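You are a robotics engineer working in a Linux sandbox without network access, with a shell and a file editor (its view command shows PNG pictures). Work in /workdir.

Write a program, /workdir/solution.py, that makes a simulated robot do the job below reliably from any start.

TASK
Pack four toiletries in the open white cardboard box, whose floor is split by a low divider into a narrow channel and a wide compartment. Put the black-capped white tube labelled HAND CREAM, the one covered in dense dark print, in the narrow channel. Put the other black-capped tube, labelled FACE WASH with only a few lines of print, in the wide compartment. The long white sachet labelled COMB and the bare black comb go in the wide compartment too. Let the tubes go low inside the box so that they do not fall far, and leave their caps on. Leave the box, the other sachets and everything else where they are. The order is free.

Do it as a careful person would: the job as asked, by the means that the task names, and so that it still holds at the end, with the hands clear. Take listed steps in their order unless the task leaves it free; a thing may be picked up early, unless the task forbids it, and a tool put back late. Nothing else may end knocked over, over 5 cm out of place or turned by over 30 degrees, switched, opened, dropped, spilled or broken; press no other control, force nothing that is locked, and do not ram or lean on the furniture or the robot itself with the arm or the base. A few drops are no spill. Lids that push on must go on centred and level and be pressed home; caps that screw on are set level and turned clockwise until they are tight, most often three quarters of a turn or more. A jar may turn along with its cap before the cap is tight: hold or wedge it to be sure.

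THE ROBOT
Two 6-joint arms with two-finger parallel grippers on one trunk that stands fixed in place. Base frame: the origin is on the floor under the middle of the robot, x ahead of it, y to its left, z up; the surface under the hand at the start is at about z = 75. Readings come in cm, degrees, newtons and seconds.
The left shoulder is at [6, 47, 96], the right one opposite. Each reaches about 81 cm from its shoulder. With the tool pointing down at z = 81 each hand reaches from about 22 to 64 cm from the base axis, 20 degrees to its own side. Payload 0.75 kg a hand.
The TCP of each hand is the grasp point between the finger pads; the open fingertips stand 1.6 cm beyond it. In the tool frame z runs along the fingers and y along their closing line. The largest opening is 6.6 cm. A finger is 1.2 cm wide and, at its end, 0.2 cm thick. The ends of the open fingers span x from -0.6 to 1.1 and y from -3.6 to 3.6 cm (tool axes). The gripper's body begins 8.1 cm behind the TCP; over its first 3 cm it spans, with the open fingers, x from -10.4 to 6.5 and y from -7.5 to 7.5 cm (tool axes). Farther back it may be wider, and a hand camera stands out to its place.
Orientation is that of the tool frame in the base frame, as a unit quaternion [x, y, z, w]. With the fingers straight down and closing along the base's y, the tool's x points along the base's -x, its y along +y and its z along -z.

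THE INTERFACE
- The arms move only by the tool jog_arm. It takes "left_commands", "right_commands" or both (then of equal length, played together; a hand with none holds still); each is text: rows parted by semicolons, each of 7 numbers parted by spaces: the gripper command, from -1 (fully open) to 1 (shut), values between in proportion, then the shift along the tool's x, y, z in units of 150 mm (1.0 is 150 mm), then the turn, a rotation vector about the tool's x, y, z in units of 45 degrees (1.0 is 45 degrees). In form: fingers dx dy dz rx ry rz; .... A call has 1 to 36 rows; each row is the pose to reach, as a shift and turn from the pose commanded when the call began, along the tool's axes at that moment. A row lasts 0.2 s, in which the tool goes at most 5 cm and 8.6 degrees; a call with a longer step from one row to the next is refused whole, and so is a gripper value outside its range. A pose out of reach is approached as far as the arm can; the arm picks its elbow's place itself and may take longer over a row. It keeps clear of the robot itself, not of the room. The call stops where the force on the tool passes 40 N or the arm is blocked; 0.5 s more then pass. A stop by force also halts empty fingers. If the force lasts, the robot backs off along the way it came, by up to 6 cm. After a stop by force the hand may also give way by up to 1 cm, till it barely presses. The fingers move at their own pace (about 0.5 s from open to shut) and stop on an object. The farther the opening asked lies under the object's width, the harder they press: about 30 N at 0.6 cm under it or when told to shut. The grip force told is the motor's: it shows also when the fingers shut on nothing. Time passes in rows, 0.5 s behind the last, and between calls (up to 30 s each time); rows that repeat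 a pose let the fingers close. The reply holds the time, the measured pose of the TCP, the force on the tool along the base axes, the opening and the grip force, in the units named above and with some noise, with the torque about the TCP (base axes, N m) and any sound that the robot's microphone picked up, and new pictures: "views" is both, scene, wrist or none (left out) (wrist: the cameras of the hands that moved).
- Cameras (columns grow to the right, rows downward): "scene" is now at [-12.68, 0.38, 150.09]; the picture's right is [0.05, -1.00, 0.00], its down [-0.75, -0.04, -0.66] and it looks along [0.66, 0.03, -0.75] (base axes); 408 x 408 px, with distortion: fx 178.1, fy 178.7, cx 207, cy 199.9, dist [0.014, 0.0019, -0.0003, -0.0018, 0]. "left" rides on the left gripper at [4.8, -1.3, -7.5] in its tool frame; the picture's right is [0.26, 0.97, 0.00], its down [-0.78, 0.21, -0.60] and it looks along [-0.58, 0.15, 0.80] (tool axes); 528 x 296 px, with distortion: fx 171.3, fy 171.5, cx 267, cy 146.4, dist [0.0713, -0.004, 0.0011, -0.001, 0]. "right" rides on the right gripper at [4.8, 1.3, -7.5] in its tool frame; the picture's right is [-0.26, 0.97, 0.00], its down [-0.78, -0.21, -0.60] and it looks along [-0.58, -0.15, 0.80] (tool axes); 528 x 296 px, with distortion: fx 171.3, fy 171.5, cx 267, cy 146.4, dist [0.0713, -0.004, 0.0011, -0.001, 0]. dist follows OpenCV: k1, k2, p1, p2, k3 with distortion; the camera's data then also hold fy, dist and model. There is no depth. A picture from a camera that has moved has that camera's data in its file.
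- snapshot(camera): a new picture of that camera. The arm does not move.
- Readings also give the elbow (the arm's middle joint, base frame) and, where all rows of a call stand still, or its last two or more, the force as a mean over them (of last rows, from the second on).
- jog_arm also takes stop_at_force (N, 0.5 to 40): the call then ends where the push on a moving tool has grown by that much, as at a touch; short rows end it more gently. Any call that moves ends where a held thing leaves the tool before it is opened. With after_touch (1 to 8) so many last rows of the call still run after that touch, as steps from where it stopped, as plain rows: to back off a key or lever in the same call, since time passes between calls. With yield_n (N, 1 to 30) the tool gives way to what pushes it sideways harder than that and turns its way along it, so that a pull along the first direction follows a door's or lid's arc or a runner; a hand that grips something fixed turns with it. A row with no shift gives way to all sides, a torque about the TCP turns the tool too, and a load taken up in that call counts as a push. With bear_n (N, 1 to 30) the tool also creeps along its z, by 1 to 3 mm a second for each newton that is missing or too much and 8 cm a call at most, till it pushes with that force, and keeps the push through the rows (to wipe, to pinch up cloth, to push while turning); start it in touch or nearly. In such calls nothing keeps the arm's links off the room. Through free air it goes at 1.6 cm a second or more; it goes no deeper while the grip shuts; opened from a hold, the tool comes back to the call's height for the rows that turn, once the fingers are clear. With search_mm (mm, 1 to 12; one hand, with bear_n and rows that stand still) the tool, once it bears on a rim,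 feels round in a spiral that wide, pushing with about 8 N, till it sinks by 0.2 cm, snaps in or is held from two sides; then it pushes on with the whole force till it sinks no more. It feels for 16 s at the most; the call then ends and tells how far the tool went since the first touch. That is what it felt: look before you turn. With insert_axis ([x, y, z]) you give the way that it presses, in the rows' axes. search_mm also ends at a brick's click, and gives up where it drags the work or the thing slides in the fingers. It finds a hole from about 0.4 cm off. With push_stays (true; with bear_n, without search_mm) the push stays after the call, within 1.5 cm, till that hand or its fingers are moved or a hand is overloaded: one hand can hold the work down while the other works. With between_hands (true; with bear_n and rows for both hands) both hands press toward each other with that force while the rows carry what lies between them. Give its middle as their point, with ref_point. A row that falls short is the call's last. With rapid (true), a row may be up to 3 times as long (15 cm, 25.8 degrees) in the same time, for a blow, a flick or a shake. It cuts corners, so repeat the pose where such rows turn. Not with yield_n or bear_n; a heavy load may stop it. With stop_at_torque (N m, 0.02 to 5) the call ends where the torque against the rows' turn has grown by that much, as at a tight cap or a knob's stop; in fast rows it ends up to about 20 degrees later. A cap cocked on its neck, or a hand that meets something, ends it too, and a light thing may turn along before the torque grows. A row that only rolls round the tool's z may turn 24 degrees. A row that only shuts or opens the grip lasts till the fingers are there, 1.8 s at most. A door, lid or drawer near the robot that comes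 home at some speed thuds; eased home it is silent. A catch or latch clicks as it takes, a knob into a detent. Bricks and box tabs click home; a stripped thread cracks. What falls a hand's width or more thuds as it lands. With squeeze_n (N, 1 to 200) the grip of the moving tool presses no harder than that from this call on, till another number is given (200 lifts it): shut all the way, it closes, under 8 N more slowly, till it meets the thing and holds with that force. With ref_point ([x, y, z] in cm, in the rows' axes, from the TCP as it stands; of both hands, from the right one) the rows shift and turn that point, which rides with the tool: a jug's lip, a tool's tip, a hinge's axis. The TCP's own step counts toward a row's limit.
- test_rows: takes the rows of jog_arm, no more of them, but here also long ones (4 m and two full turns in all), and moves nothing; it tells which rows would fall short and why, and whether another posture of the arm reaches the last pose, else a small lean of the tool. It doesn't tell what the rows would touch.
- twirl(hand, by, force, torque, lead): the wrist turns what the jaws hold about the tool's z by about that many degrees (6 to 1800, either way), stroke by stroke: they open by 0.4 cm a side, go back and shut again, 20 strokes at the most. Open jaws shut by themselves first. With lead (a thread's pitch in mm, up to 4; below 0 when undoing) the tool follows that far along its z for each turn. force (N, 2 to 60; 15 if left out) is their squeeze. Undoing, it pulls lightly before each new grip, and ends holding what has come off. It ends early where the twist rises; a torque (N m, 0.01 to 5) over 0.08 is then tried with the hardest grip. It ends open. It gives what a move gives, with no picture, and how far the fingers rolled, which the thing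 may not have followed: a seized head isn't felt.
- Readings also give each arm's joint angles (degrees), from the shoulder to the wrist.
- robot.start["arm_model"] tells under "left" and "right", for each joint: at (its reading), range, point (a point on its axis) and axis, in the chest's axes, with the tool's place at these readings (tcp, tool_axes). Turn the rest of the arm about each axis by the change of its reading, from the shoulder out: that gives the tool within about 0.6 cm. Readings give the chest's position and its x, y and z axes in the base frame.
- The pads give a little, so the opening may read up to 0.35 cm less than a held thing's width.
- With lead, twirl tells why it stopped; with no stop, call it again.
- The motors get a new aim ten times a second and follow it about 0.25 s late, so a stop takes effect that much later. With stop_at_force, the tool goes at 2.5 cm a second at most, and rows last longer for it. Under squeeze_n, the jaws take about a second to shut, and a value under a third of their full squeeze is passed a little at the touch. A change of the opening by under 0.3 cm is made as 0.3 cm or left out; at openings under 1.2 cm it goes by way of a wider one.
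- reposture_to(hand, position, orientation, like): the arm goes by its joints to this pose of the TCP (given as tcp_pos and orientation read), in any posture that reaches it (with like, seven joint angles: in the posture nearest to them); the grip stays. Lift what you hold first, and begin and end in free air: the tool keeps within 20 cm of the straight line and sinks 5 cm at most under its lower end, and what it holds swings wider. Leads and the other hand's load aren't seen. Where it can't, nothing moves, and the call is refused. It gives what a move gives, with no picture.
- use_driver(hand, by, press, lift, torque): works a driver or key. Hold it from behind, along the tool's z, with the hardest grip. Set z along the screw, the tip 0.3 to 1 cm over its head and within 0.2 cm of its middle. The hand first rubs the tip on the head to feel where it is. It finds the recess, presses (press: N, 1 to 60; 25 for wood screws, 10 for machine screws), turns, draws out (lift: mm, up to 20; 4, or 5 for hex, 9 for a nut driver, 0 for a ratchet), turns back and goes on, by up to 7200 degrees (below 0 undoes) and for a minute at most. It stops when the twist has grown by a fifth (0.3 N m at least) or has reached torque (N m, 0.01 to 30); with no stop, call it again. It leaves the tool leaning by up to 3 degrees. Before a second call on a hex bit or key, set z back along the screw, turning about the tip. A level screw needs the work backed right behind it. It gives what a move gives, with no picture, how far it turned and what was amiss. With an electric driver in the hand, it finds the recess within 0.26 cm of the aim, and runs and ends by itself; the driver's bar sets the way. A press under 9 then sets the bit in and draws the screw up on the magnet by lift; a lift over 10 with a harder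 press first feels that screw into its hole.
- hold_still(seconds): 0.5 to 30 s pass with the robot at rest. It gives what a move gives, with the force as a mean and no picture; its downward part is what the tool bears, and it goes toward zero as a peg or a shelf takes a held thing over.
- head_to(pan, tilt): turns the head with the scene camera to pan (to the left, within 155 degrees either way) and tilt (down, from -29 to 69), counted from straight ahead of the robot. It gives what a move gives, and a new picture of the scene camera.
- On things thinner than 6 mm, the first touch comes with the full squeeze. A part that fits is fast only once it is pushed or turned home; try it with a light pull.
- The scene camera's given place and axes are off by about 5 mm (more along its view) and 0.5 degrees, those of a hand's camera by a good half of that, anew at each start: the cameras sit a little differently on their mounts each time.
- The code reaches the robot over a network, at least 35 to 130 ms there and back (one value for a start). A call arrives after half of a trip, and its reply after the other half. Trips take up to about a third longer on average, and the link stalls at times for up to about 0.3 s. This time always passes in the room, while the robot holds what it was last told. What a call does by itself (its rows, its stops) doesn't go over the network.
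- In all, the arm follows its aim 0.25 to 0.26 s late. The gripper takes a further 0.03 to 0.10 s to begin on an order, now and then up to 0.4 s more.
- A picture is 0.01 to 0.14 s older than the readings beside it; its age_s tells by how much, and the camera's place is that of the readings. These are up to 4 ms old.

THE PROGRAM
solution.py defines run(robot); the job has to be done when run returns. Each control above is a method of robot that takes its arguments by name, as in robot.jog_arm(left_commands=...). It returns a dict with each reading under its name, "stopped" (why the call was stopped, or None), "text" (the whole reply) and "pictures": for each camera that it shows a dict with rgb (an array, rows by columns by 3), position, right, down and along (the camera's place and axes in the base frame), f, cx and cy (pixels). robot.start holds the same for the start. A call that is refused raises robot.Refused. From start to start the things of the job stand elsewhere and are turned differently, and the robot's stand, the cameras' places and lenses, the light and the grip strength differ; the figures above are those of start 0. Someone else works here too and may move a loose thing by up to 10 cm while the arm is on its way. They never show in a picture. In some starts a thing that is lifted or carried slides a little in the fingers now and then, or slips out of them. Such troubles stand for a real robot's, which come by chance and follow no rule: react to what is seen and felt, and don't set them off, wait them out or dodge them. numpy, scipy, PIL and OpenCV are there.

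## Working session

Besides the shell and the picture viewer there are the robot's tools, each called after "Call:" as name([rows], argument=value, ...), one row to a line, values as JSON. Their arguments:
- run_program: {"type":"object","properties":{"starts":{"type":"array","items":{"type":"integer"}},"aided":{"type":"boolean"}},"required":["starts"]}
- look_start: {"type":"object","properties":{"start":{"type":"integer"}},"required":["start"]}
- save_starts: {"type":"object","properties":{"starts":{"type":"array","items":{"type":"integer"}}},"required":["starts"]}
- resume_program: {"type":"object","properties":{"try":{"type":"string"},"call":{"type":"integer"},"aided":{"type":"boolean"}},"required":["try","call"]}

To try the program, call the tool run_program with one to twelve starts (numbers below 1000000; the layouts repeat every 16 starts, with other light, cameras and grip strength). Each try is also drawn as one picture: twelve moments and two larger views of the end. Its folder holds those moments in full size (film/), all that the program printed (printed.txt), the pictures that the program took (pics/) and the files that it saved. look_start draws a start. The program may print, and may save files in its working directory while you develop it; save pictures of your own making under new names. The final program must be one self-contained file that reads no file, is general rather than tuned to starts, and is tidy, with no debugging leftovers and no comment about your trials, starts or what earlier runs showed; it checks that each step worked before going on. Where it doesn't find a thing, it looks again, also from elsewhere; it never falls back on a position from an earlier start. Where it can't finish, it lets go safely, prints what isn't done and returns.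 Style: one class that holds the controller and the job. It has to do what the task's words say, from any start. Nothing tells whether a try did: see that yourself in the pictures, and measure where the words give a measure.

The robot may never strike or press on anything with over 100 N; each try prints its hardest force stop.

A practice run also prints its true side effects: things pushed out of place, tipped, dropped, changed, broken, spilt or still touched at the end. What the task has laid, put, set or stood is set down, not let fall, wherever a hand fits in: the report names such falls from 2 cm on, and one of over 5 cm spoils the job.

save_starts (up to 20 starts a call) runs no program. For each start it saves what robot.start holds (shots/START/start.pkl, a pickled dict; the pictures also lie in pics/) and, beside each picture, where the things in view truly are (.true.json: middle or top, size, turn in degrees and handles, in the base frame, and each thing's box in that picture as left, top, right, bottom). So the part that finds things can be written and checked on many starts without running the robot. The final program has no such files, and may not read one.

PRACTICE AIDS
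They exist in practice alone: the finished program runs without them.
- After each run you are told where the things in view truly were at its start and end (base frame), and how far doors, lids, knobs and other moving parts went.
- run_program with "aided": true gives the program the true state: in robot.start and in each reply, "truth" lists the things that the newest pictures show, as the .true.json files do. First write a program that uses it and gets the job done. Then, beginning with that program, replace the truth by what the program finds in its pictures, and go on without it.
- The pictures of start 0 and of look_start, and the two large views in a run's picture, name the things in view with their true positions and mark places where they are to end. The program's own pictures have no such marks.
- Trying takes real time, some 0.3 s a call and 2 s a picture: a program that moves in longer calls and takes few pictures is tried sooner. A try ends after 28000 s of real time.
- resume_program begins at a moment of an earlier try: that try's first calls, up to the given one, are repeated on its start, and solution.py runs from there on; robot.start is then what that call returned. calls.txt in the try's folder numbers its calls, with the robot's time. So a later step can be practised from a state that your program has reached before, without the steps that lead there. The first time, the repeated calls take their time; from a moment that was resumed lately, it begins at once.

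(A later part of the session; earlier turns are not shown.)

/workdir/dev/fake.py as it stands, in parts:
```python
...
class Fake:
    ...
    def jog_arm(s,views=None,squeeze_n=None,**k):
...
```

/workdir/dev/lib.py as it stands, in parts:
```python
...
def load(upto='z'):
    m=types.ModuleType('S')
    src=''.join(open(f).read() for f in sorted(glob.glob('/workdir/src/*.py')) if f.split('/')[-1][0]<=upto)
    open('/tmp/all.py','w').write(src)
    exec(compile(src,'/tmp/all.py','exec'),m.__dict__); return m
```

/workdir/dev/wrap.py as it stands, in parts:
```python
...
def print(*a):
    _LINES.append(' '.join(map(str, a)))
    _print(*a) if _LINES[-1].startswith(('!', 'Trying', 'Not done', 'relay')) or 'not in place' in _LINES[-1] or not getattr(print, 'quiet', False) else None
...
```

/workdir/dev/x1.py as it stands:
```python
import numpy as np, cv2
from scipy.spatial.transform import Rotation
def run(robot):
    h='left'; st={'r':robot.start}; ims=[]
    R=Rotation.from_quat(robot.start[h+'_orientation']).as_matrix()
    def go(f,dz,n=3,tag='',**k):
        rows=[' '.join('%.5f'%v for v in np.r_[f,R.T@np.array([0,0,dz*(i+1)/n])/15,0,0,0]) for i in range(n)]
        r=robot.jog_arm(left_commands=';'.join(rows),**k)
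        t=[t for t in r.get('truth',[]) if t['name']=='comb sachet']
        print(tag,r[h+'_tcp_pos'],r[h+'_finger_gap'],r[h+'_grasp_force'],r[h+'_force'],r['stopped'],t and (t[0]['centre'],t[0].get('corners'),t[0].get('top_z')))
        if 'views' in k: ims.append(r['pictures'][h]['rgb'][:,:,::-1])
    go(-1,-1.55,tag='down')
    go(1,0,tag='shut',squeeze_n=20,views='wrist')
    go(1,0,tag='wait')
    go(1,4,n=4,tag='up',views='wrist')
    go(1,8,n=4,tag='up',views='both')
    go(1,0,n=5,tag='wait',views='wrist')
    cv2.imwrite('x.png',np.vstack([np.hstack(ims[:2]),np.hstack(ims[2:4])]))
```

```bash
cd /workdir; ls runs | tail -12; cat runs/014_start3/notes.txt | cut -c1-200 | sed -n 1,110p
```

```text
008_start1
009_start1
010_start1
011_start1
012_start1
013_start1
014_start1
014_start11
014_start12
014_start2
014_start3
014_start6
  [3] fit scene box sup 0.71 n 508 at [61.38  0.34 82.5 ] -2.7 moved 0.71 0.3  
  [3] fit scene box sup 0.58 n 510 at [61.38  0.28 82.5 ] 177.3 moved 0.74 0.4  
sightings scene hand cream [[0.89, 42.7, 4.84, 180.0], [0.81, 31.6, 15.04, 0.0], [0.46, 36.7, -6.26, 275.0]]
sightings scene face wash [[0.89, 42.7, 4.84, 180.0], [0.81, 31.6, 15.04, 0.0], [0.46, 36.7, -6.26, 275.0]]
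sightings scene sachet [[0.97, 37.0, -6.56, 90.0], [0.56, 37.0, -10.16, 270.0], [0.54, 37.9, -1.76, 255.0]]
sightings scene comb [[0.95, 44.8, -27.56, 335.0], [0.47, 43.3, 1.84, 355.0], [0.34, 34.0, 11.44, 150.0]]
  [5] fit left box sup 0.80 n 456 at [61.47  0.21 82.5 ] -2.8 moved 0.57 1.9 err [0.27 0.21 0.  ] tilt 0 
  [7] fit left box sup 0.77 n 301 at [61.44  0.24 82.5 ] -2.8 moved 0.20 0.5 err [0.24 0.24 0.  ] tilt 0 
  [9] fit left box sup 0.94 n 48 at [61.45  0.21 82.5 ] -2.8 moved 0.14 0.2 err [0.25 0.21 0.  ] tilt 0 
  [9] fit left hand cream sup 0.78 n 99 at [42.43  4.42 75.91] 177.5 moved 0.60 2.6 err [ 10.43 -10.58   0.01] tilt 86 
  [9] fit left hand cream sup 0.50 n 96 at [41.82  4.39 75.9 ] 2.4 moved 1.11 2.4 err [  9.82 -10.61   0.  ] tilt 86 
  [11] fit left box sup 0.92 n 53 at [61.51  0.24 82.5 ] -2.6 moved 0.12 0.2 err [ 0.31  0.24 -0.  ] tilt 0 
  [11] fit left face wash sup 0.75 n 99 at [32.19 15.33 75.89] -0.2 moved 0.83 0.7 err [-9.81 11.23 -0.01] tilt 86 
  [11] fit left face wash sup 0.49 n 84 at [31.71 15.36 75.9 ] 171.9 moved 0.35 8.2 err [-10.29  11.26  -0.  ] tilt 86 
{'hand cream': 0.02290240302681923, 'face wash': 0.08906002342700958}
hand cream left 7.02 [3.4 2.1 0. ] [ -0.5   9.9   0.3 -49.4  16.6   0. ]
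  [13] fit left hand cream sup 0.98 n 53 at [32.16 15.29 75.89] -0.1 moved 0.13 0.1 err [ 0.16  0.29 -0.01] tilt 86 
  [14] settle 1 calls, goal [35.8 15.3 80.6] miss [ 0.01 -0.    0.1  -0.31 -0.13 -0.05] F [2.1, -3.5, 5.5] gap 5.39 0.0
  [15] fit left hand cream sup 0.98 n 53 at [32.19 15.27 75.89] -0.1 moved 0.08 0.1 err [ 0.19  0.27 -0.01] tilt 86 
  [18] settle 3 calls, goal [35.8 15.3 78.1] miss [-0.03  0.14  0.18  0.13  0.14  0.07] F [-6.1, 7.4, 4.2] gap 5.39 0.2
down [ 0.11 -0.01 -0.08 -0.11 -0.08  0.17]
gap 3.29 3.6263414634146343 [ 0.13  0.1  -0.1  -0.1  -0.2  -0.17]
  [22] fit left hand cream sup 0.97 n 37 at [32.55 15.24 81.29] 0.3 moved 0.70 1.2 err [ 0.85  0.34 -0.61] tilt 87 hand [-0.4  0.   0.6  0.2  0.6 -1. ]
hand cream cost 6.48 [  0.2  10.    0.6 -48.2  15.4   0. ]
  [24] fit left hand cream sup 0.95 n 37 at [59.59 11.51 97.  ] -1.8 moved 0.03 0.5 err [ 1.09  0.61 -0.2 ] tilt 135 hand [-0.4  0.   0.5 -0.   1.1 -1. ]
  [24] fit left box sup 0.73 n 48 at [61.38  0.27 82.5 ] -2.6 moved 0.39 0.5 err [ 0.18  0.27 -0.  ] tilt 0 
hand cream cost 6.43 [  0.1  10.    0.7 -47.5  15.7   0. ]
  [24] settle 0 calls, goal [61.2 10.9 98.5] miss [-0.43  0.16  1.87 -0.4  -0.21  0.2 ] F [-22.6, 21.7, -4.2] gap 3.25 15.8
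  [26] fit left hand cream sup 0.58 n 38 at [61.01 10.39 87.  ] -1.1 moved 0.04 0.8 err [1.11 0.59 0.1 ] tilt 135 hand [-0.5  0.   0.5  0.7  1.3 -1.2]
  [26] fit left hand cream sup 0.68 n 41 at [62.26 10.64 86.5 ] -4.2 moved 1.86 12.3 err [ 2.36  0.84 -0.4 ] tilt 135 hand [ 1.8 -0.1  0.3  1.3 12.2 -0.3]
  [26] fit left hand cream sup 0.61 n 43 at [62.21 10.45 87.31] 1.3 moved 0.90 6.3 err [2.31 0.65 0.41] tilt 135 hand [ 0.6 -0.1  0.7  1.8  5.9 -0.7]
  [26] fit left hand cream sup 0.66 n 38 at [60.82 10.   88.64] 5.7 moved 0.21 3.6 err [0.92 0.2  1.74] tilt 135 hand [ 0.2 -0.  -0.1  1.   3.4 -1. ]
  [26] fit left hand cream sup 0.72 n 39 at [62.02 10.68 86.19] -8.4 moved 0.69 5.3 err [ 2.12  0.88 -0.71] tilt 135 hand [ 0.6 -0.   0.3  0.7  5.3 -0.4]
  [26] fit left hand cream sup 0.64 n 38 at [61.63 10.47 86.94] -0.9 moved 0.63 1.4 err [1.73 0.67 0.04] tilt 135 hand [-0.4 -0.   0.5  1.2 -0.4 -0.6]
  [26] fit left hand cream sup 0.65 n 35 at [60.08 10.05 88.07] 3.7 moved 0.59 4.8 err [0.18 0.25 1.17] tilt 135 hand [-0.5  0.  -0.3  1.1 -4.6 -0.7]
  [26] fit left hand cream sup 0.71 n 38 at [61.81 10.68 86.09] -10.8 moved 0.74 2.4 err [ 1.91  0.88 -0.81] tilt 135 hand [-0.7 -0.   0.2  1.1  2.1 -0.4]
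  [26] fit left hand cream sup 0.56 n 36 at [60.44 10.4  86.67] -3.3 moved 1.04 6.7 err [ 0.54  0.6  -0.23] tilt 135 hand [-1.   0.  -0.2  1.2 -6.5 -0.7]
  [26] fit left hand cream sup 0.59 n 44 at [58.94 10.4  85.93] 6.1 moved 0.57 5.2 err [-0.96  0.6  -0.97] tilt 135 hand [ 0.5  0.1  0.2  0.1  5.2 -0.5]
  [26] fit left box sup 0.56 n 25 at [61.37  0.3  82.5 ] -2.6 moved 0.18 0.2 err [ 0.17  0.3  -0.  ] tilt 0 
hand cream cost 8.28 [ -0.8  10.1  -0.9 -44.1   7.5   0.8]
  [27] settle 1 calls, goal [61.7 10.  86.1] miss [-0.08 -0.09 -0.13 -0.04 -0.02  0.08] F [-17.1, 13.8, 0.8] gap 3.25 15.5
down [ 0.04  0.05 -0.23  0.11  0.11  0.01]
  [31] fit left box sup 0.85 n 130 at [61.34  0.31 82.5 ] -2.5 moved 0.15 0.2 err [ 0.04  0.31 -0.  ] tilt 0 
  [31] fit left hand cream sup 0.94 n 20 at [60.78 10.75 76.06] -0.9 moved 0.45 3.1 err [ 0.48  0.55 -0.24] tilt 86 
  [33] fit left box sup 0.74 n 43 at [61.34  0.18 82.5 ] -2.6 moved 0.29 0.3 err [ 0.04  0.18 -0.  ] tilt 0 
  [33] fit left sachet sup 0.91 n 138 at [37.11 -6.88 75.44] 90.1 moved 0.35 0.6 err [ 0.11  0.12 -0.06] tilt 0 
sachet right 3.15 [-1.5 24.5  1. ] [ -1.1  -2.2 183.    3.8 -24.2   0. ]
  [36] fit right box sup 0.78 n 453 at [61.34  0.22 82.5 ] -2.7 moved 1.54 2.4 err [0.04 0.22 0.  ] tilt 0 
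  [38] fit right box sup 0.74 n 306 at [61.34  0.3  82.5 ] -2.7 moved 0.40 0.2 err [0.04 0.3  0.  ] tilt 0 
  [40] fit right sachet sup 0.86 n 70 at [37.06 -6.64 75.45] 90.3 moved 0.28 0.3 err [ 0.06  0.36 -0.05] tilt 0 
  [41] settle 1 calls, goal [37.  -7.9 80.8] miss [-0.11  0.09  0.01  0.05 -0.12 -0.04] F [-11.7, -19.3, 3.0] gap 6.6 0.0
  [42] fit right sachet sup 0.84 n 82 at [37.12 -6.35 75.45] 89.5 moved 0.34 0.9 err [ 0.12  0.65 -0.05] tilt 0 
  [44] settle 2 calls, goal [37.1 -7.6 78.3] miss [ 0.01 -0.06  0.42  0.65 -0.3   0.31] F [-12.1, -20.5, 2.4] gap 6.6 0.0
down [ 0.03 -0.03  0.08  0.74 -0.6   0.07]
gap 1.74 5.44 [ 0.1  -0.07  0.1   0.48 -0.81  0.2 ]
  [48] fit right sachet sup 0.47 n 57 at [36.66 -6.28 75.45] 88.1 moved 0.61 1.4 err [-0.44  1.22 -4.85] tilt None 
sachet cost 3.05 [ -1.1  -2.2 182.9   3.8 -24.8   0. ]
  [50] fit right sachet sup 0.00 n 0 at [37.12 -6.35 75.45] 89.5 moved 0.00 0.0 err [-4.08  6.65 -0.15] tilt None 
  [50] fit right box sup 0.90 n 90 at [61.32  0.37 82.5 ] -2.6 moved 0.39 0.5 err [ 0.02  0.37 -0.  ] tilt 0 
sachet cost 3.01 [ -1.1  -2.2 183.    3.8 -24.5   0. ]
  [51] settle 1 calls, goal [60.1 -3.5 93.3] miss [-0.24 -0.08  1.05 -0.25  0.15  0.18] F [-24.6, -20.0, -3.3] gap 1.74 0.0
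Traceback (most recent call last):
  File "solution.py", line 1429, in run
    d.run()
    ~~~~~^^
  File "solution.py", line 1350, in run
    self.see_to(name)
    ~~~~~~~~~~~^^^^^^
  File "solution.py", line 1335, in see_to
    self.pack(name)
    ~~~~~~~~~^^^^^^
  File "solution.py", line 1318, in pack
    self.lay(hand, name, place)
    ~~~~~~~~^^^^^^^^^^^^^^^^^^^
  File "solution.py", line 1285, in lay
    self.check_hold(hand, name)
    ~~~~~~~~~~~~~~~^^^^^^^^^^^^
  File "solution.py", line 1235, in check_hold
    left = not self.observe_any(hand, name, [self.origin[name]], (0.5, 0.5, 0.05, 0.5, 0.5, 3))
               ~~~~~~~~~~~~~~~~^^^^^^^^^^^^^^^^^^^^^^^^^^^^^^^^^^^^^^^^^^^^^^^^^^^^^^^^^^^^^^^^
  File "solution.py", line 903, in observe_any
    fits.append((*self.fit(camera, name), case))
                  ~~~~~~~~^^^^^^^^^^^^^^
  File "solution.py", line 1394, in fit
    sup, x, cov = super().fit(camera, name)
                  ~~~~~~~~~~~^^^^^^^^^^^^^^
  File "solution.py", line 882, in fit
    z, information, support = register(self.pictures[camera], model, lambda z: to_camera(self.x + gain @ z),
                              ~~~~~~~~^^^^^^^^^^^^^^^^^^^^^^^^^^^^^^^^^^^^^^^^^^^^^^^^^^^^^^^^^^^^^^^^^^^^^^
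  File "solution.py", line 188, in register
    edges, uv, tangent, normal, flow = visible(x)
                                       ~~~~~~~^^^
  File "solution.py", line 185, in visible
    return linearise(picture, model(inv(to_camera(x))[:3, 3]), to_camera, x, blocked)
  File "solution.py", line 155, in linearise
    seen &= sample(blocked, uv)[:, 0] < 0.5
            ~~~~~~^^^^^^^^^^^^^
  File "solution.py", line 110, in sample
    uv = uv.astype(np.float32).reshape(uv.shape[0], -1, 2)
ValueError: cannot reshape array of size 0 into shape (0,newaxis,2)

offsets [-0.2 -0.2  0.3 -0.1 -0.8  1.7] [-0.  -0.1 -0.3  1.5 -0.4 -2.4] leads [[-0.4, -2.0, -0.8, -0.2, -0.3, 0.1], [0.3, -0.5, 0.1, -0.0, 0.1, -0.2]] cpu 19
```

```bash
cd /workdir; cat dev/ov.py dev/build.sh; ls runs/014_start3 | head -80; sed -n 1,200p dev/fake.py
```

```text
import sys,glob,cv2,numpy as np
run=sys.argv[1]; a=int(sys.argv[2]) if len(sys.argv)>2 else 0; b=int(sys.argv[3]) if len(sys.argv)>3 else 9999; sc=float(sys.argv[4]) if len(sys.argv)>4 else .45
F=[f for f in sorted(glob.glob(f'/workdir/runs/{run}/ov_*.jpg')) if a<=int(f.split('ov_')[1][:3])<=b]
ims=[]
for f in F:
    im=cv2.imread(f)
    if 'scene' in f: im=cv2.resize(im[280:530,190:636],(1056,592)); cv2.putText(im,f.split('ov_')[1][:3],(8,580),0,1.2,(0,255,255),2)
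    ims.append(cv2.resize(im,None,fx=sc,fy=sc,interpolation=cv2.INTER_AREA))
c=max(1,int(1.8/sc+.01)); c=min(c,len(ims))
while len(ims)%c: ims.append(ims[0]*0)
cv2.imwrite('/workdir/pics/m.png',np.vstack([np.hstack(ims[i:i+c]) for i in range(0,len(ims),c)]))
#!/bin/bash
cd /workdir
if [ "$1" = final ]; then cat src/*.py > solution.py; else cat src/*.py dev/wrap.py > solution.py; fi
python3 -c "import ast;ast.parse(open('solution.py').read())" && wc -l solution.py
calls.txt
film
film.png
log.pkl
notes.txt
ov_000_scene.jpg
ov_005_left.jpg
ov_007_left.jpg
ov_009_left.jpg
ov_011_left.jpg
ov_013_left.jpg
ov_015_left.jpg
ov_022_left.jpg
ov_024_left.jpg
ov_026_left.jpg
ov_031_left.jpg
ov_033_left.jpg
ov_036_right.jpg
ov_038_right.jpg
ov_040_right.jpg
ov_042_right.jpg
ov_048_right.jpg
ov_050_right.jpg
pics
printed.txt
solution.py
# kinematic stand-in to catch plain bugs before a real run
import sys,pickle; sys.path.insert(0,'/workdir')
import numpy as np, solution as S
from scipy.spatial.transform import Rotation as R
log=pickle.load(open('/workdir/runs/006_start17/log.pkl','rb'))
class Fake:
    class Refused(Exception): pass
    def __init__(s):
        s.start=log[0][1]; s.T={h:S.pose(s.start[h+'_tcp_pos'],R.from_quat(s.start[h+'_orientation']).as_matrix()) for h in S.SIDE}
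        s.M={h:S.inv(s.T[h])@S.camera_pose(s.start['pictures'][h]) for h in S.SIDE}; s.g={h:6.6 for h in S.SIDE}; s.n=0
    def rep(s,pics={}):
        r={'stopped':None,'text':'','pictures':pics}; s.n+=1
        for h,T in s.T.items():
            r.update({h+'_tcp_pos':T[:3,3].round(2),h+'_orientation':R.from_matrix(T[:3,:3]).as_quat(),h+'_joint angles':np.insert(S.joints(h,T),2,0),h+'_finger_gap':s.g[h],h+'_force':0,h+'_grasp_force':0})
        return r
    def reposture_to(s,hand,position,orientation,like): s.T[hand]=S.pose(position,R.from_quat(orientation).as_matrix()); return s.rep()
    def head_to(s,**k): return s.rep(log[2][-1]['pictures'])
    def snapshot(s,camera): return {'pictures':log[2][-1]['pictures']}
    def jog_arm(s,views=None,squeeze_n=None,**k):
        pics={}
        for key,t in k.items():
            h=key.split('_')[0]; rows=np.array([r.split() for r in t.split(';')],float); assert len(rows)<=36
            P=S.pose(rows[:,1:4]*15,R.from_rotvec(rows[:,4:]*45,degrees=True).as_matrix()); last=np.eye(4)
            for p in P:
                d=S.difference(p,last); last=p; assert np.linalg.norm(d[:3])<5 and np.linalg.norm(d[3:])<8.6,d
            s.T[h]=s.T[h]@P[-1]; s.g[h]=(1-rows[-1,0])*3.3
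            if rows[-1,0]==1: s.g[h]={16:3.2,20:2.4}.get(squeeze_n,3.)
            if views:
                C=s.T[h]@s.M[h]; pics[h]={**s.start['pictures'][h],'position':C[:3,3],'right':C[:3,0],'down':C[:3,1],'along':C[:3,2]}
        return s.rep(pics)
reg=S.register
S.register=lambda p,m,tc,sig,*a,**k: reg(p,m,tc,sig,*a,**k) if p['rgb'].shape[0]==408 else (reg(p,m,tc,sig,*a,**k)[0]*0,np.eye(len(sig))*4,0.9)
S.Packer.check_hold=lambda *a:True
import os; os.makedirs('/tmp/fake',exist_ok=True); os.chdir('/tmp/fake')
f=Fake(); S.run(f); print(f.n,'calls')
```

```bash
cd /workdir; python3 dev/ov.py 014_start3 40 60 0.6; python3 - <<'E'
import pickle
L=pickle.load(open('/workdir/runs/014_start3/log.pkl','rb'))['log']
for i in range(44,len(L)):
    n,k,r=L[i]
    t=[t for t in r.get('truth',[]) if 'comb sachet'==t['name']]
    print(i,n,r['time_s'],r['right_tcp_pos'],r['right_finger_gap'],r['right_grasp_force'],r['stopped'],t[:1], [ (a,r[a]) for a in r if 'sound' in a])
print(L[49][2]['text'])
print(L[49][2].keys())
E
cat runs/014_start3/calls.txt | tail -8 | cut -c1-200; ls runs/014_start3/film
```

```text
44 jog_arm 96.7 [37.46, -8.11, 78.81] 6.6 0.0 None [{'name': 'comb sachet', 'centre': [37.0, -7.0, 75.5], 'size': [5.6, 16.0, 1.0], 'yaw': 0.0, 'tilt': 0, 'foot_top_z': [75.0, 75.9]}] []
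45 jog_arm 98.3 [37.47, -8.08, 76.96] 6.57 0.0 None [{'name': 'comb sachet', 'centre': [37.0, -7.0, 75.5], 'size': [5.6, 16.0, 1.0], 'yaw': 0.0, 'tilt': 0, 'foot_top_z': [75.0, 75.9]}] []
46 jog_arm 99.9 [37.55, -8.12, 76.98] 1.74 0.0 None [{'name': 'comb sachet', 'centre': [37.2, -7.0, 75.7], 'corners': [[40.1, -14.5, 75.4], [39.7, 0.8, 75.1], [34.2, 0.7, 75.1], [34.5, -14.7, 75.4]], 'top_z': 77.0}] []
47 jog_arm 101.7 [37.38, -8.23, 82.96] 1.74 0.5 None [{'name': 'comb sachet', 'centre': [37.1, -7.5, 80.3], 'corners': [[39.8, -14.2, 83.4], [40.1, -1.7, 75.3], [34.5, -1.5, 75.3], [34.4, -14.4, 83.2]], 'top_z': 84.4}] []
48 jog_arm 102.4 [37.38, -8.23, 82.96] 1.74 0.2 None [{'name': 'comb sachet', 'centre': [37.1, -7.5, 80.3], 'corners': [[39.7, -14.2, 83.5], [40.1, -1.7, 75.3], [34.5, -1.5, 75.3], [34.4, -14.4, 83.3]], 'top_z': 84.5}] []
49 jog_arm 108.3 [59.92, -4.55, 94.51] 1.74 0.1 None [{'name': 'comb sachet', 'centre': [41.2, -13.0, 75.6], 'corners': [[46.6, -6.8, 75.9], [41.6, -4.5, 75.4], [35.5, -19.3, 75.4], [40.9, -21.5, 75.8]], 'top_z': 76.4}] []
50 jog_arm 109.1 [59.92, -4.55, 94.47] 1.74 0.1 None [{'name': 'comb sachet', 'centre': [41.2, -13.0, 75.6], 'corners': [[46.6, -6.8, 75.9], [41.6, -4.5, 75.4], [35.5, -19.3, 75.4], [40.9, -21.5, 75.8]], 'top_z': 76.4}] []
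51 jog_arm 110.6 [59.82, -3.97, 94.06] 1.74 0.0 None [{'name': 'comb sachet', 'centre': [41.2, -13.0, 75.6], 'corners': [[46.6, -6.8, 75.9], [41.6, -4.5, 75.4], [35.5, -19.3, 75.4], [40.9, -21.5, 75.8]], 'top_z': 76.4}] []
52 jog_arm 112.6 [60.78, -3.01, 84.6] 1.74 0.1 None [{'name': 'comb sachet', 'centre': [41.2, -13.0, 75.6], 'corners': [[46.6, -6.8, 75.9], [41.6, -4.5, 75.4], [35.5, -19.3, 75.4], [40.9, -21.5, 75.8]], 'top_z': 76.4}] []
53 jog_arm 113.4 [60.79, -3.0, 84.61] 1.74 0.2 None [{'name': 'comb sachet', 'centre': [41.2, -13.0, 75.6], 'corners': [[46.6, -6.8, 75.9], [41.6, -4.5, 75.4], [35.5, -19.3, 75.4], [40.9, -21.5, 75.8]], 'top_z': 76.4}] []
time_s: 108.3
left_tcp_pos: [26.9, 45.0, 105.76]
left_orientation: [0.016, 1.0, 0.004, 0.017]
left_force: [11.3, -2.1, 4.4]
left_ft_torque: [-0.12, -0.45, 0.0]
left_finger_gap: 6.6
left_grasp_force: 0.1
left_joint angles: [6.1, -29.6, 0.0, 118.3, -0.6, 89.5, 4.1]
left_elbow: [-3.6, 48.01, 124.99]
right_tcp_pos: [59.92, -4.55, 94.51]
right_orientation: [0.056, 0.95, 0.198, 0.235]
right_force: [-0.2, -0.5, 4.4]
right_ft_torque: [-0.22, 0.4, 0.01]
right_finger_gap: 1.74
right_grasp_force: 0.1
right_joint angles: [38.5, 50.6, 0.0, 39.0, -1.1, 54.7, 45.5]
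right_elbow: [27.11, -30.19, 110.49]
right joints allow a turn about the tool's z of: [130.0, -220.0]
chest position: [0.0, -0.01, 95.99]
chest axes: [[1.0, 0.0, 0.0], [0.0, 1.0, 0.0], [0.0, 0.0, 1.0]]
head pan, tilt: [2.1, 50.1]
dict_keys(['stopped', 'text', 'time_s', 'left_tcp_pos', 'left_orientation', 'left_force', 'left_ft_torque', 'left_finger_gap', 'left_grasp_force', 'left_joint angles', 'left_elbow', 'right_tcp_pos', 'right_orientation', 'right_force', 'right_ft_torque', 'right_finger_gap', 'right_grasp_force', 'right_joint angles', 'right_elbow', "right joints allow a turn about the tool's z of", 'chest position', 'chest axes', 'head pan, tilt', 'truth', 'pictures'])
46 99.9 s jog_arm
47 101.7 s jog_arm
48 102.4 s jog_arm
49 108.3 s jog_arm
50 109.1 s jog_arm
51 110.6 s jog_arm
52 112.6 s jog_arm
53 113.4 s jog_arm
00_0s.png
01_10s.png
02_17s.png
03_37s.png
04_43s.png
05_56s.png
06_61s.png
07_76s.png
08_83s.png
09_97s.png
10_102s.png
11_113s.png
```

View /workdir/pics/m.png

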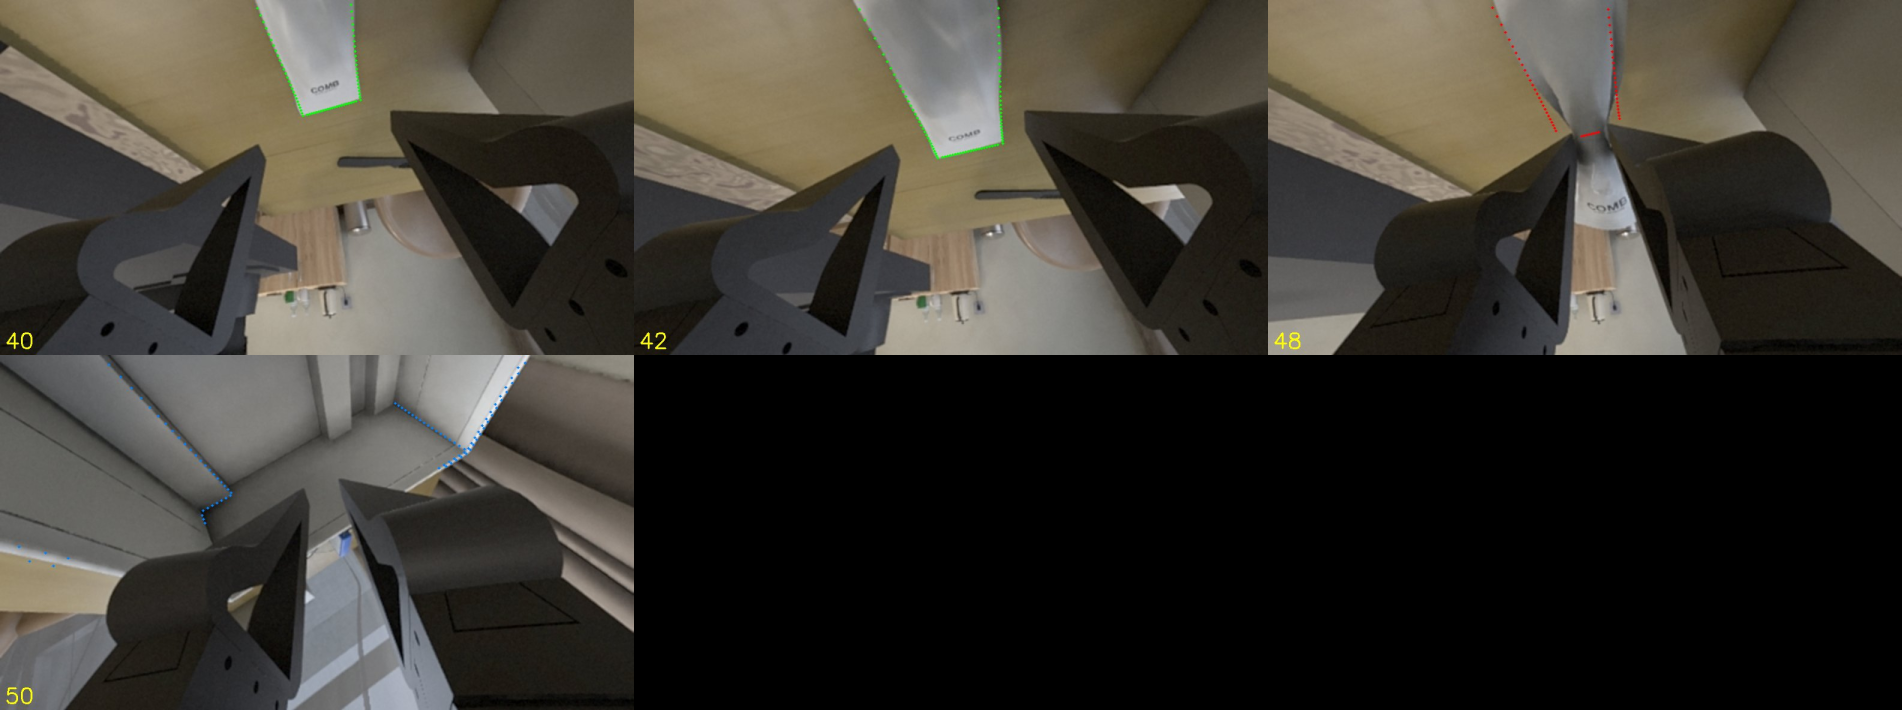

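```bash
cd /workdir; cat dev/x2.py; for s in 1 2 6 11 12; do echo == $s; grep -E "^sachet (left|right)" runs/014_start$s/notes.txt | head -2; python3 - <<E
import pickle
L=pickle.load(open('/workdir/runs/014_start$s/log.pkl','rb'))['log']
last=None;c=0
for i,(n,k,r) in enumerate(L):
    t=[t for t in r.get('truth',[]) if 'comb sachet'==t['name'] and 'corners' in t]
    if t and t[0]!=last and c<7:
        c+=1; last=t[0]; print(i,r['left_finger_gap'],r['right_finger_gap'],t[0]['centre'],[p[2] for p in t[0]['corners']],t[0]['top_z'])
E
done
```

```text
import sys
s=open('/workdir/dev/x1.py').read()
a=s.index("    go(-1,-1.55"); b=s.index("    cv2.imwrite")
g=float(sys.argv[1]); f=1-g/3.3
s=s[:a]+f'''    go(-1,-1.45,tag='down')
    go({f},0,tag='shut',squeeze_n=14)
    go({f},9,n=4,tag='up')
    go({f},8,n=2,tag='up')
    go({f},-8,n=2,tag='dn')
    go({f},0,n=5,tag='wait',views='wrist')
    go({f},-8.3,n=6,tag='down',views='wrist')
    go(-0.8,0,n=2,tag='open',views='wrist')
    go(-0.8,8,n=6,tag='up',views='wrist')
'''+s[b:]
open('/workdir/solution.py','w').write(s)
== 1
sachet left 0.51 [-0.5 22.   1. ] [ -0.1  -0.3 180.    0.5   0.    0. ]
39 1.47 6.59 [30.8, 2.8, 76.1] [75.3, 75.3, 75.3, 75.3] 77.7
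40 1.47 6.59 [30.8, 2.8, 76.1] [75.3, 75.3, 75.3, 75.4] 77.7
41 1.49 6.59 [30.8, 2.8, 76.1] [75.3, 75.4, 75.3, 75.4] 77.7
42 1.74 6.59 [30.8, 2.8, 81.9] [80.9, 80.4, 80.5, 80.6] 83.7
43 1.51 6.59 [30.8, 2.8, 81.9] [80.9, 80.4, 80.4, 80.6] 83.7
44 1.51 6.59 [54.4, 11.5, 92.8] [91.8, 91.6, 90.8, 91.6] 94.6
46 1.51 6.59 [54.6, 10.8, 92.6] [91.6, 91.4, 90.6, 91.5] 94.4
== 2
sachet left 1.28 [-0.6 26.3  1. ] [  0.5  -0.8 179.3   2.5   4.5   0. ]
39 1.48 6.6 [36.1, 2.8, 76.1] [75.3, 75.3, 75.3, 75.3] 77.6
40 1.47 6.6 [36.1, 2.8, 76.1] [75.3, 75.3, 75.4, 75.4] 77.6
42 1.5 6.6 [36.2, 3.0, 81.6] [80.9, 80.2, 79.7, 80.2] 83.4
43 1.69 6.6 [36.2, 3.0, 81.7] [81.0, 80.4, 79.8, 80.3] 83.5
44 1.53 6.6 [60.0, 10.6, 93.2] [92.0, 92.1, 91.4, 91.8] 95.0
45 1.53 6.6 [60.0, 10.6, 93.2] [92.0, 92.1, 91.4, 91.8] 95.0
46 1.53 6.6 [61.1, 9.7, 82.5] [81.2, 81.5, 80.8, 80.9] 84.3
== 6
sachet right 0.47 [ 0.2 17.7  1. ] [ -0.3  -6.  180.2   0.2   0.    0.1]
sachet right 114.67 [ 2.8 14.2  1. ] [  1.7  -6.  180.   -0.4  -0.5   0. ]
60 3.65 1.41 [31.1, -11.9, 76.1] [75.3, 75.4, 75.1, 75.3] 77.7
61 3.65 1.73 [31.1, -11.9, 76.1] [75.3, 75.4, 75.1, 75.3] 77.7
63 3.65 1.73 [31.2, -12.0, 81.6] [82.3, 78.4, 78.2, 81.8] 83.9
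64 3.65 1.73 [31.2, -12.0, 81.6] [82.3, 78.3, 78.2, 81.8] 83.9
65 3.65 0.19 [31.6, -12.1, 81.8] [78.1, 77.5, 82.1, 82.7] 84.8
66 3.65 0.19 [32.7, -12.1, 80.5] [76.8, 76.1, 80.7, 81.3] 83.4
67 3.65 0.19 [32.7, -11.8, 77.3] [75.4, 75.2, 77.2, 77.8] 79.9
== 11
sachet left 0.97 [-3.4  9.3  0. ] [ 1.  -0.5 -0.7  1.5 -2.4  0. ]
41 1.82 6.6 [31.6, 2.9, 75.9] [75.4, 75.1, 75.1, 75.2] 77.7
42 1.56 6.6 [31.8, 2.8, 76.7] [76.9, 75.1, 75.1, 76.3] 79.1
43 1.56 6.6 [31.8, 2.9, 76.6] [76.7, 75.1, 75.1, 76.2] 79.0
44 0.18 6.6 [31.7, 2.7, 76.6] [77.0, 75.1, 75.1, 76.7] 79.2
45 0.18 6.6 [31.5, 2.7, 80.4] [82.7, 75.9, 76.0, 81.2] 83.8
46 0.18 6.6 [31.5, 2.6, 80.4] [82.8, 75.8, 76.0, 81.3] 83.9
47 0.18 6.6 [54.4, 11.6, 91.9] [86.9, 92.8, 94.2, 86.9] 95.3
== 12
sachet left 1.63 [-1.1 27.1  1. ] [  0.2  -0.9 175.4   3.    5.8   0. ]
42 5.98 6.6 [41.1, 8.0, 75.4] [75.2, 75.1, 75.1, 75.1] 76.1
43 5.98 6.6 [41.1, 8.0, 75.4] [75.2, 75.1, 75.1, 75.1] 76.1
44 1.53 6.6 [41.7, 8.0, 75.7] [75.1, 75.1, 75.1, 75.1] 77.1
45 1.53 6.6 [41.8, 8.0, 80.5] [81.0, 77.1, 77.2, 80.8] 82.7
46 1.53 6.6 [41.8, 8.0, 80.5] [81.0, 77.1, 77.2, 80.8] 82.7
47 1.53 6.6 [64.5, 15.4, 91.5] [92.4, 92.4, 87.7, 88.0] 93.8
48 1.53 6.6 [64.5, 15.4, 91.5] [92.5, 92.4, 87.8, 88.0] 93.8
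```

```bash
cd /workdir; cat dev/x1.py; ls runs/010_start1 runs/013_start1; cat runs/010_start1/printed.txt | cut -c1-250
```

```text
import numpy as np, cv2
from scipy.spatial.transform import Rotation
def run(robot):
    h='left'; st={'r':robot.start}; ims=[]
    R=Rotation.from_quat(robot.start[h+'_orientation']).as_matrix()
    def go(f,dz,n=3,tag='',**k):
        rows=[' '.join('%.5f'%v for v in np.r_[f,R.T@np.array([0,0,dz*(i+1)/n])/15,0,0,0]) for i in range(n)]
        r=robot.jog_arm(left_commands=';'.join(rows),**k)
        t=[t for t in r.get('truth',[]) if t['name']=='comb sachet']
        print(tag,r[h+'_tcp_pos'],r[h+'_finger_gap'],r[h+'_grasp_force'],r[h+'_force'],r['stopped'],t and (t[0]['centre'],t[0].get('corners'),t[0].get('top_z')))
        if 'views' in k: ims.append(r['pictures'][h]['rgb'][:,:,::-1])
    go(-1,-1.55,tag='down')
    go(1,0,tag='shut',squeeze_n=20,views='wrist')
    go(1,0,tag='wait')
    go(1,4,n=4,tag='up',views='wrist')
    go(1,8,n=4,tag='up',views='both')
    go(1,0,n=5,tag='wait',views='wrist')
    cv2.imwrite('x.png',np.vstack([np.hstack(ims[:2]),np.hstack(ims[2:4])]))
runs/010_start1:
calls.txt
film
film.png
pics
printed.txt
solution.py
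x.png

runs/013_start1:
calls.txt
film
film.png
pics
printed.txt
solution.py
x.png
down [32.25, 3.85, 77.17] 6.59 0.3 [-7.6, 10.4, 8.1] None ([32.0, 3.0, 75.5], None, None)
shut [32.36, 3.76, 77.13] 0.19 25.2 [-9.1, 11.3, 5.3] None ([32.0, 3.0, 76.1], [[34.5, -4.5, 75.3], [33.7, 10.7, 75.2], [29.4, 10.2, 75.3], [29.6, -4.7, 75.3]], 77.6)
wait [32.36, 3.76, 77.13] 0.17 25.1 [-8.3, 10.1, 5.7] None ([32.0, 3.0, 76.1], [[34.5, -4.5, 75.3], [33.7, 10.8, 75.2], [29.4, 10.2, 75.3], [29.6, -4.5, 75.3]], 77.6)
up [31.98, 4.37, 78.86] 0.17 25.2 [-2.4, 0.1, -9.5] None ([31.6, 3.7, 77.5], [[34.0, -3.5, 75.4], [33.2, 11.4, 76.6], [29.1, 10.7, 76.5], [29.2, -3.4, 75.5]], 79.4)
up [32.13, 4.26, 86.85] 0.17 24.9 [-1.4, 0.3, -10.3] None ([32.2, 3.6, 85.4], [[35.9, -2.6, 83.3], [33.3, 11.2, 84.6], [29.2, 10.5, 84.5], [31.2, -3.9, 83.3]], 87.4)
wait [32.11, 4.28, 86.86] 0.17 25.7 [-1.9, 1.5, -9.8] None ([32.2, 3.7, 85.4], [[36.0, -2.3, 83.1], [33.3, 11.2, 84.6], [29.3, 10.6, 84.4], [31.2, -3.8, 83.1]], 87.4)
```

```bash
cd /workdir; cat > dev/x3.py <<'E'
import sys
pre,dz,g,sq=map(float,sys.argv[1:5])
open('/workdir/solution.py','w').write(f'''
import numpy as np, cv2
from scipy.spatial.transform import Rotation
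def run(robot):
    h='left'; ims=[]
    R=Rotation.from_quat(robot.start[h+'_orientation']).as_matrix()
    def go(f,ds,tag='',**k):
        rows=[' '.join('%.5f'%v for v in np.r_[f,R.T@np.array(d,float)/15,0,0,0]) for d in ds]
        r=robot.jog_arm(left_commands=';'.join(rows),**k)
        t=[t for t in r.get('truth',[]) if t['name']=='comb sachet']
        print(tag,r[h+'_tcp_pos'][2],r[h+'_finger_gap'],r[h+'_grasp_force'],r['stopped'],t and (t[0]['centre'],[p[2] for p in t[0].get('corners',[])],t[0].get('top_z')))
        if 'views' in k: ims.append(r['pictures'][h]['rgb'][:,:,::-1])
    up=lambda z,n:[(0,0,z*(i+1)/n) for i in range(n)]
    f0,f={1-pre/3.3},{min(1,1-g/3.3)}
    go(f0,up(0,2))
    go(f0,up({dz},3),tag='down')
    go(f,up(0,3),tag='shut',squeeze_n={sq})
    go(f,up(12,5),tag='up',views='wrist')
    go(f,[(4,0,0),(8,0,0),(4,0,0),(0,0,0),(0,4,0),(0,8,0),(0,4,0),(0,0,0),(0,0,4),(0,0,0),(0,0,4),(0,0,0)],tag='shake',views='wrist')
    go(f,up(-11.3,8),tag='down')
    go(-0.8,up(0,2),tag='open')
    go(-0.8,[(0,0,2),(0,0,4),(0,0,6),(0,3,8),(0,6,9),(0,6,9),(0,6,9)],tag='up',views='wrist')
    cv2.imwrite('x.png',np.hstack(ims))
''')
E
python3 dev/x3.py 6.6 -1.45 0.8 20
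```

```text
(no output)
```

Call:
resume_program(try="009_start1", call=38, aided=true)

```text
start 1: the program ran to its end; ended at 88 s after 8 calls; force stops 0; side effects: none; picture: runs/015_start1/film.png
truly, at the start (base frame, cm): hand cream tube middle [27.0, 25.0, 75.9], turned -90.0 degrees; narrow box compartment top [56.7, 19.9, 75.3], turned -93.0 degrees; face wash tube middle [37.0, 14.1, 75.9], turned -92.0 degrees; wide box compartment top [56.1, 6.8, 75.3], turned -93.0 degrees; comb sachet middle [32.0, 3.0, 75.5], turned 0.0 degrees; comb middle [33.1, -12.7, 75.2], turned 73.0 degrees; tube cap middle [42.2, 13.9, 76.3], turned -92.0 degrees; tube cap middle [21.8, 25.0, 76.3], turned -90.0 degrees; white box middle [56.2, 10.0, 82.5], turned -93.0 degrees; thick USB cable middle [67.0, 31.6, 75.9]
truly, at the end (base frame, cm): face wash tube middle [37.0, 14.1, 75.9], turned -92.0 degrees; comb sachet middle [31.6, 2.7, 75.8]; comb middle [33.1, -12.7, 75.2], turned 73.0 degrees; tube cap middle [42.2, 13.9, 76.3], turned -92.0 degrees; white box middle [56.2, 10.0, 82.5], turned -93.0 degrees; long USB cable USB-C plug middle [73.4, -4.6, 75.5], turned -153.0 degrees
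 78.56 6.59 0.0 None ([32.0, 3.0, 75.5], [], None)
down 77.16 6.59 0.5 None ([32.0, 3.0, 75.5], [], None)
shut 77.14 0.73 0.3 None ([32.0, 3.0, 75.9], [75.4, 75.3, 75.4, 75.1], 77.3)
up 86.93 0.73 0.7 None ([31.9, 3.4, 85.3], [83.7, 84.3, 84.1, 83.2], 87.1)
shake 89.77 0.73 0.1 None ([32.4, 2.9, 88.1], [86.9, 86.9, 86.6, 86.2], 90.0)
down 78.27 0.73 0.5 None ([32.4, 2.7, 76.7], [75.5, 75.4, 75.3, 75.4], 78.4)
open 78.1 5.9 0.1 None ([31.5, 2.6, 75.9], [75.4, 75.3, 75.4, 75.4], 77.2)
up 85.42 5.9 0.0 None ([31.6, 2.7, 75.8], [75.4, 75.3, 75.4, 75.4], 77.1)
```

View /workdir/runs/015_start1/x.png

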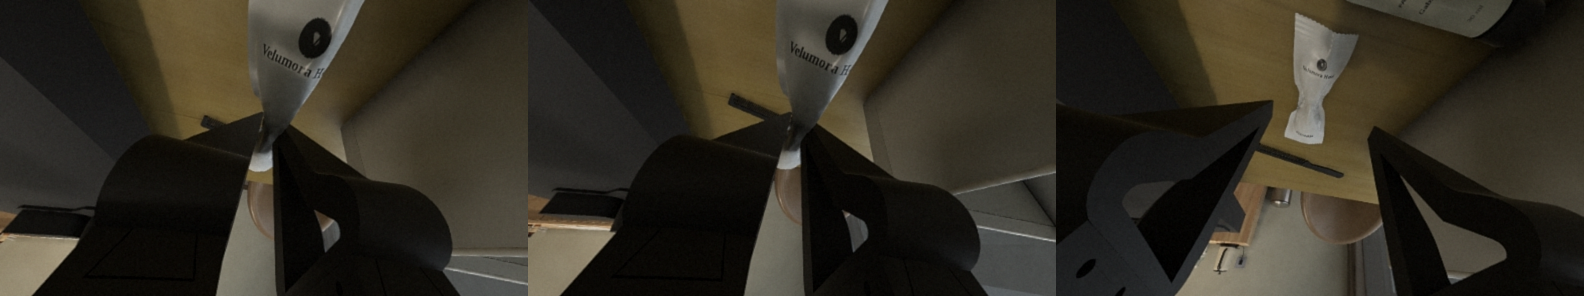

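```bash
cd /workdir; python3 dev/x3.py 3.0 -1.45 0 8
```

```text
(no output)
```

Call:
resume_program(try="009_start1", call=38, aided=true)

```text
start 1: the program ran to its end; ended at 89 s after 8 calls; force stops 0; side effects: none; picture: runs/016_start1/film.png
truly, at the start (base frame, cm): hand cream tube middle [27.0, 25.0, 75.9], turned -90.0 degrees; narrow box compartment top [56.7, 19.9, 75.3], turned -93.0 degrees; face wash tube middle [37.0, 14.1, 75.9], turned -92.0 degrees; wide box compartment top [56.1, 6.8, 75.3], turned -93.0 degrees; comb sachet middle [32.0, 3.0, 75.5], turned 0.0 degrees; comb middle [33.1, -12.7, 75.2], turned 73.0 degrees; tube cap middle [42.2, 13.9, 76.3], turned -92.0 degrees; tube cap middle [21.8, 25.0, 76.3], turned -90.0 degrees; white box middle [56.2, 10.0, 82.5], turned -93.0 degrees; thick USB cable middle [67.0, 31.6, 75.9]
truly, at the end (base frame, cm): face wash tube middle [37.0, 14.1, 75.9], turned -92.0 degrees; comb sachet middle [34.8, 3.3, 75.4]; comb middle [33.1, -12.7, 75.2], turned 73.0 degrees; tube cap middle [42.2, 13.9, 76.3], turned -92.0 degrees; white box middle [56.2, 10.0, 82.5], turned -93.0 degrees; long USB cable USB-C plug middle [73.4, -4.6, 75.5], turned -153.0 degrees
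 78.61 2.98 0.0 None ([32.0, 3.0, 75.5], [], None)
down 77.3 2.98 0.1 None ([32.0, 3.0, 75.3], [75.1, 75.2, 75.2, 75.1], 75.8)
shut 77.31 0.21 13.4 None ([32.3, 3.1, 75.5], [75.1, 75.1, 75.1, 75.1], 76.5)
up 86.97 0.21 12.9 None ([32.1, 3.6, 84.8], [85.0, 83.2, 83.0, 84.5], 86.2)
shake 89.75 0.17 12.1 None ([32.5, 2.9, 87.2], [87.4, 84.2, 84.4, 87.2], 89.1)
down 78.26 0.19 13.0 None ([32.4, 2.9, 76.0], [75.5, 75.4, 75.4, 75.4], 77.5)
open 78.14 5.96 0.1 None ([34.9, 3.0, 75.5], [75.1, 75.1, 75.1, 75.1], 76.5)
up 85.37 5.96 0.1 None ([34.8, 3.3, 75.4], [75.1, 75.1, 75.1, 75.1], 76.4)
```

View /workdir/runs/016_start1/x.png

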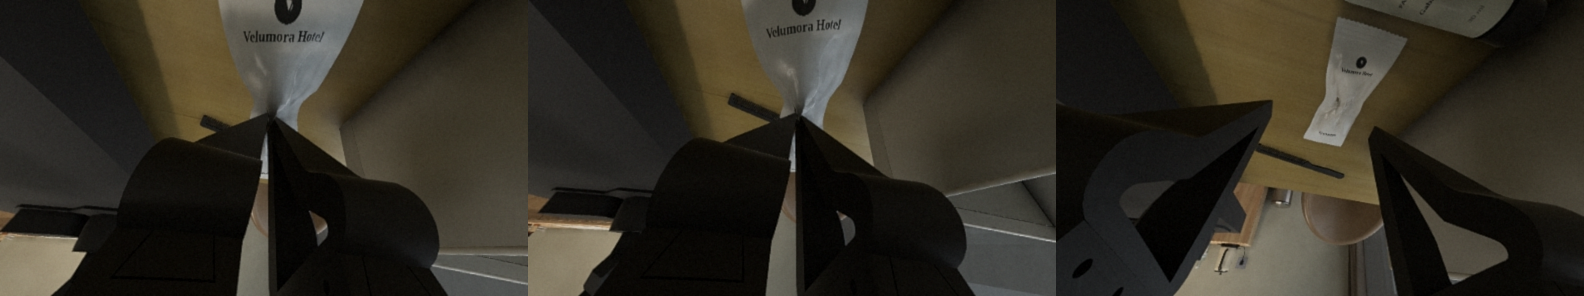

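```bash
cd /workdir; sed -i "s/go(-0.8,up(0,2),tag='open')/go(f0,up(0,2),tag='open')/; s/go(-0.8,\[(0,0,2),(0,0,4),(0,0,6),(0,3,8)/go(f0,up(4,3),tag='up'); go(-0.8,[(0,0,2),(0,3,4),(0,6,5),(0,6,5)/; s/(0,6,9),(0,6,9),(0,6,9)/(0,6,5)/" dev/x3.py; grep -n "tag='up'" dev/x3.py; python3 dev/x3.py 2.2 -1.45 0 8
```

```text
20:    go(f,up(12,5),tag='up',views='wrist')
24:    go(f0,up(4,3),tag='up'); go(-0.8,[(0,0,2),(0,3,4),(0,6,5),(0,6,5),(0,6,5)],tag='up',views='wrist')
```

Call:
resume_program(try="009_start1", call=38, aided=true)

```text
start 1: the program ran to its end; ended at 89 s after 9 calls; force stops 0; side effects: none; picture: runs/017_start1/film.png
truly, at the start (base frame, cm): hand cream tube middle [27.0, 25.0, 75.9], turned -90.0 degrees; narrow box compartment top [56.7, 19.9, 75.3], turned -93.0 degrees; face wash tube middle [37.0, 14.1, 75.9], turned -92.0 degrees; wide box compartment top [56.1, 6.8, 75.3], turned -93.0 degrees; comb sachet middle [32.0, 3.0, 75.5], turned 0.0 degrees; comb middle [33.1, -12.7, 75.2], turned 73.0 degrees; tube cap middle [42.2, 13.9, 76.3], turned -92.0 degrees; tube cap middle [21.8, 25.0, 76.3], turned -90.0 degrees; white box middle [56.2, 10.0, 82.5], turned -93.0 degrees; thick USB cable middle [67.0, 31.6, 75.9]
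truly, at the end (base frame, cm): face wash tube middle [37.0, 14.1, 75.9], turned -92.0 degrees; comb sachet middle [32.6, 2.8, 75.3]; comb middle [33.1, -12.7, 75.2], turned 73.0 degrees; tube cap middle [42.2, 13.9, 76.3], turned -92.0 degrees; white box middle [56.2, 10.0, 82.5], turned -93.0 degrees; long USB cable USB-C plug middle [73.4, -4.6, 75.5], turned -153.0 degrees
 78.61 2.1 0.0 None ([32.0, 3.0, 75.5], [], None)
down 77.27 2.1 0.1 None ([32.0, 3.0, 75.3], [75.1, 75.2, 75.2, 75.1], 75.8)
shut 77.31 0.15 15.8 None ([32.4, 2.9, 75.6], [75.1, 75.7, 75.7, 75.2], 76.3)
up 86.98 0.15 15.2 None ([32.3, 3.6, 84.8], [82.3, 87.1, 86.7, 82.6], 87.4)
shake 89.74 0.15 15.1 None ([32.7, 3.2, 87.2], [84.6, 89.5, 88.3, 84.6], 89.7)
down 78.24 0.15 15.6 None ([32.7, 2.8, 76.2], [75.5, 77.1, 76.2, 75.7], 77.6)
open 78.16 2.14 0.0 None ([32.6, 2.8, 75.3], [75.1, 75.1, 75.1, 75.1], 75.9)
up 80.09 2.14 0.1 None ([32.6, 2.8, 75.3], [75.1, 75.1, 75.1, 75.1], 75.8)
up 85.37 5.94 0.1 None ([32.6, 2.8, 75.3], [75.1, 75.1, 75.1, 75.1], 75.8)
```

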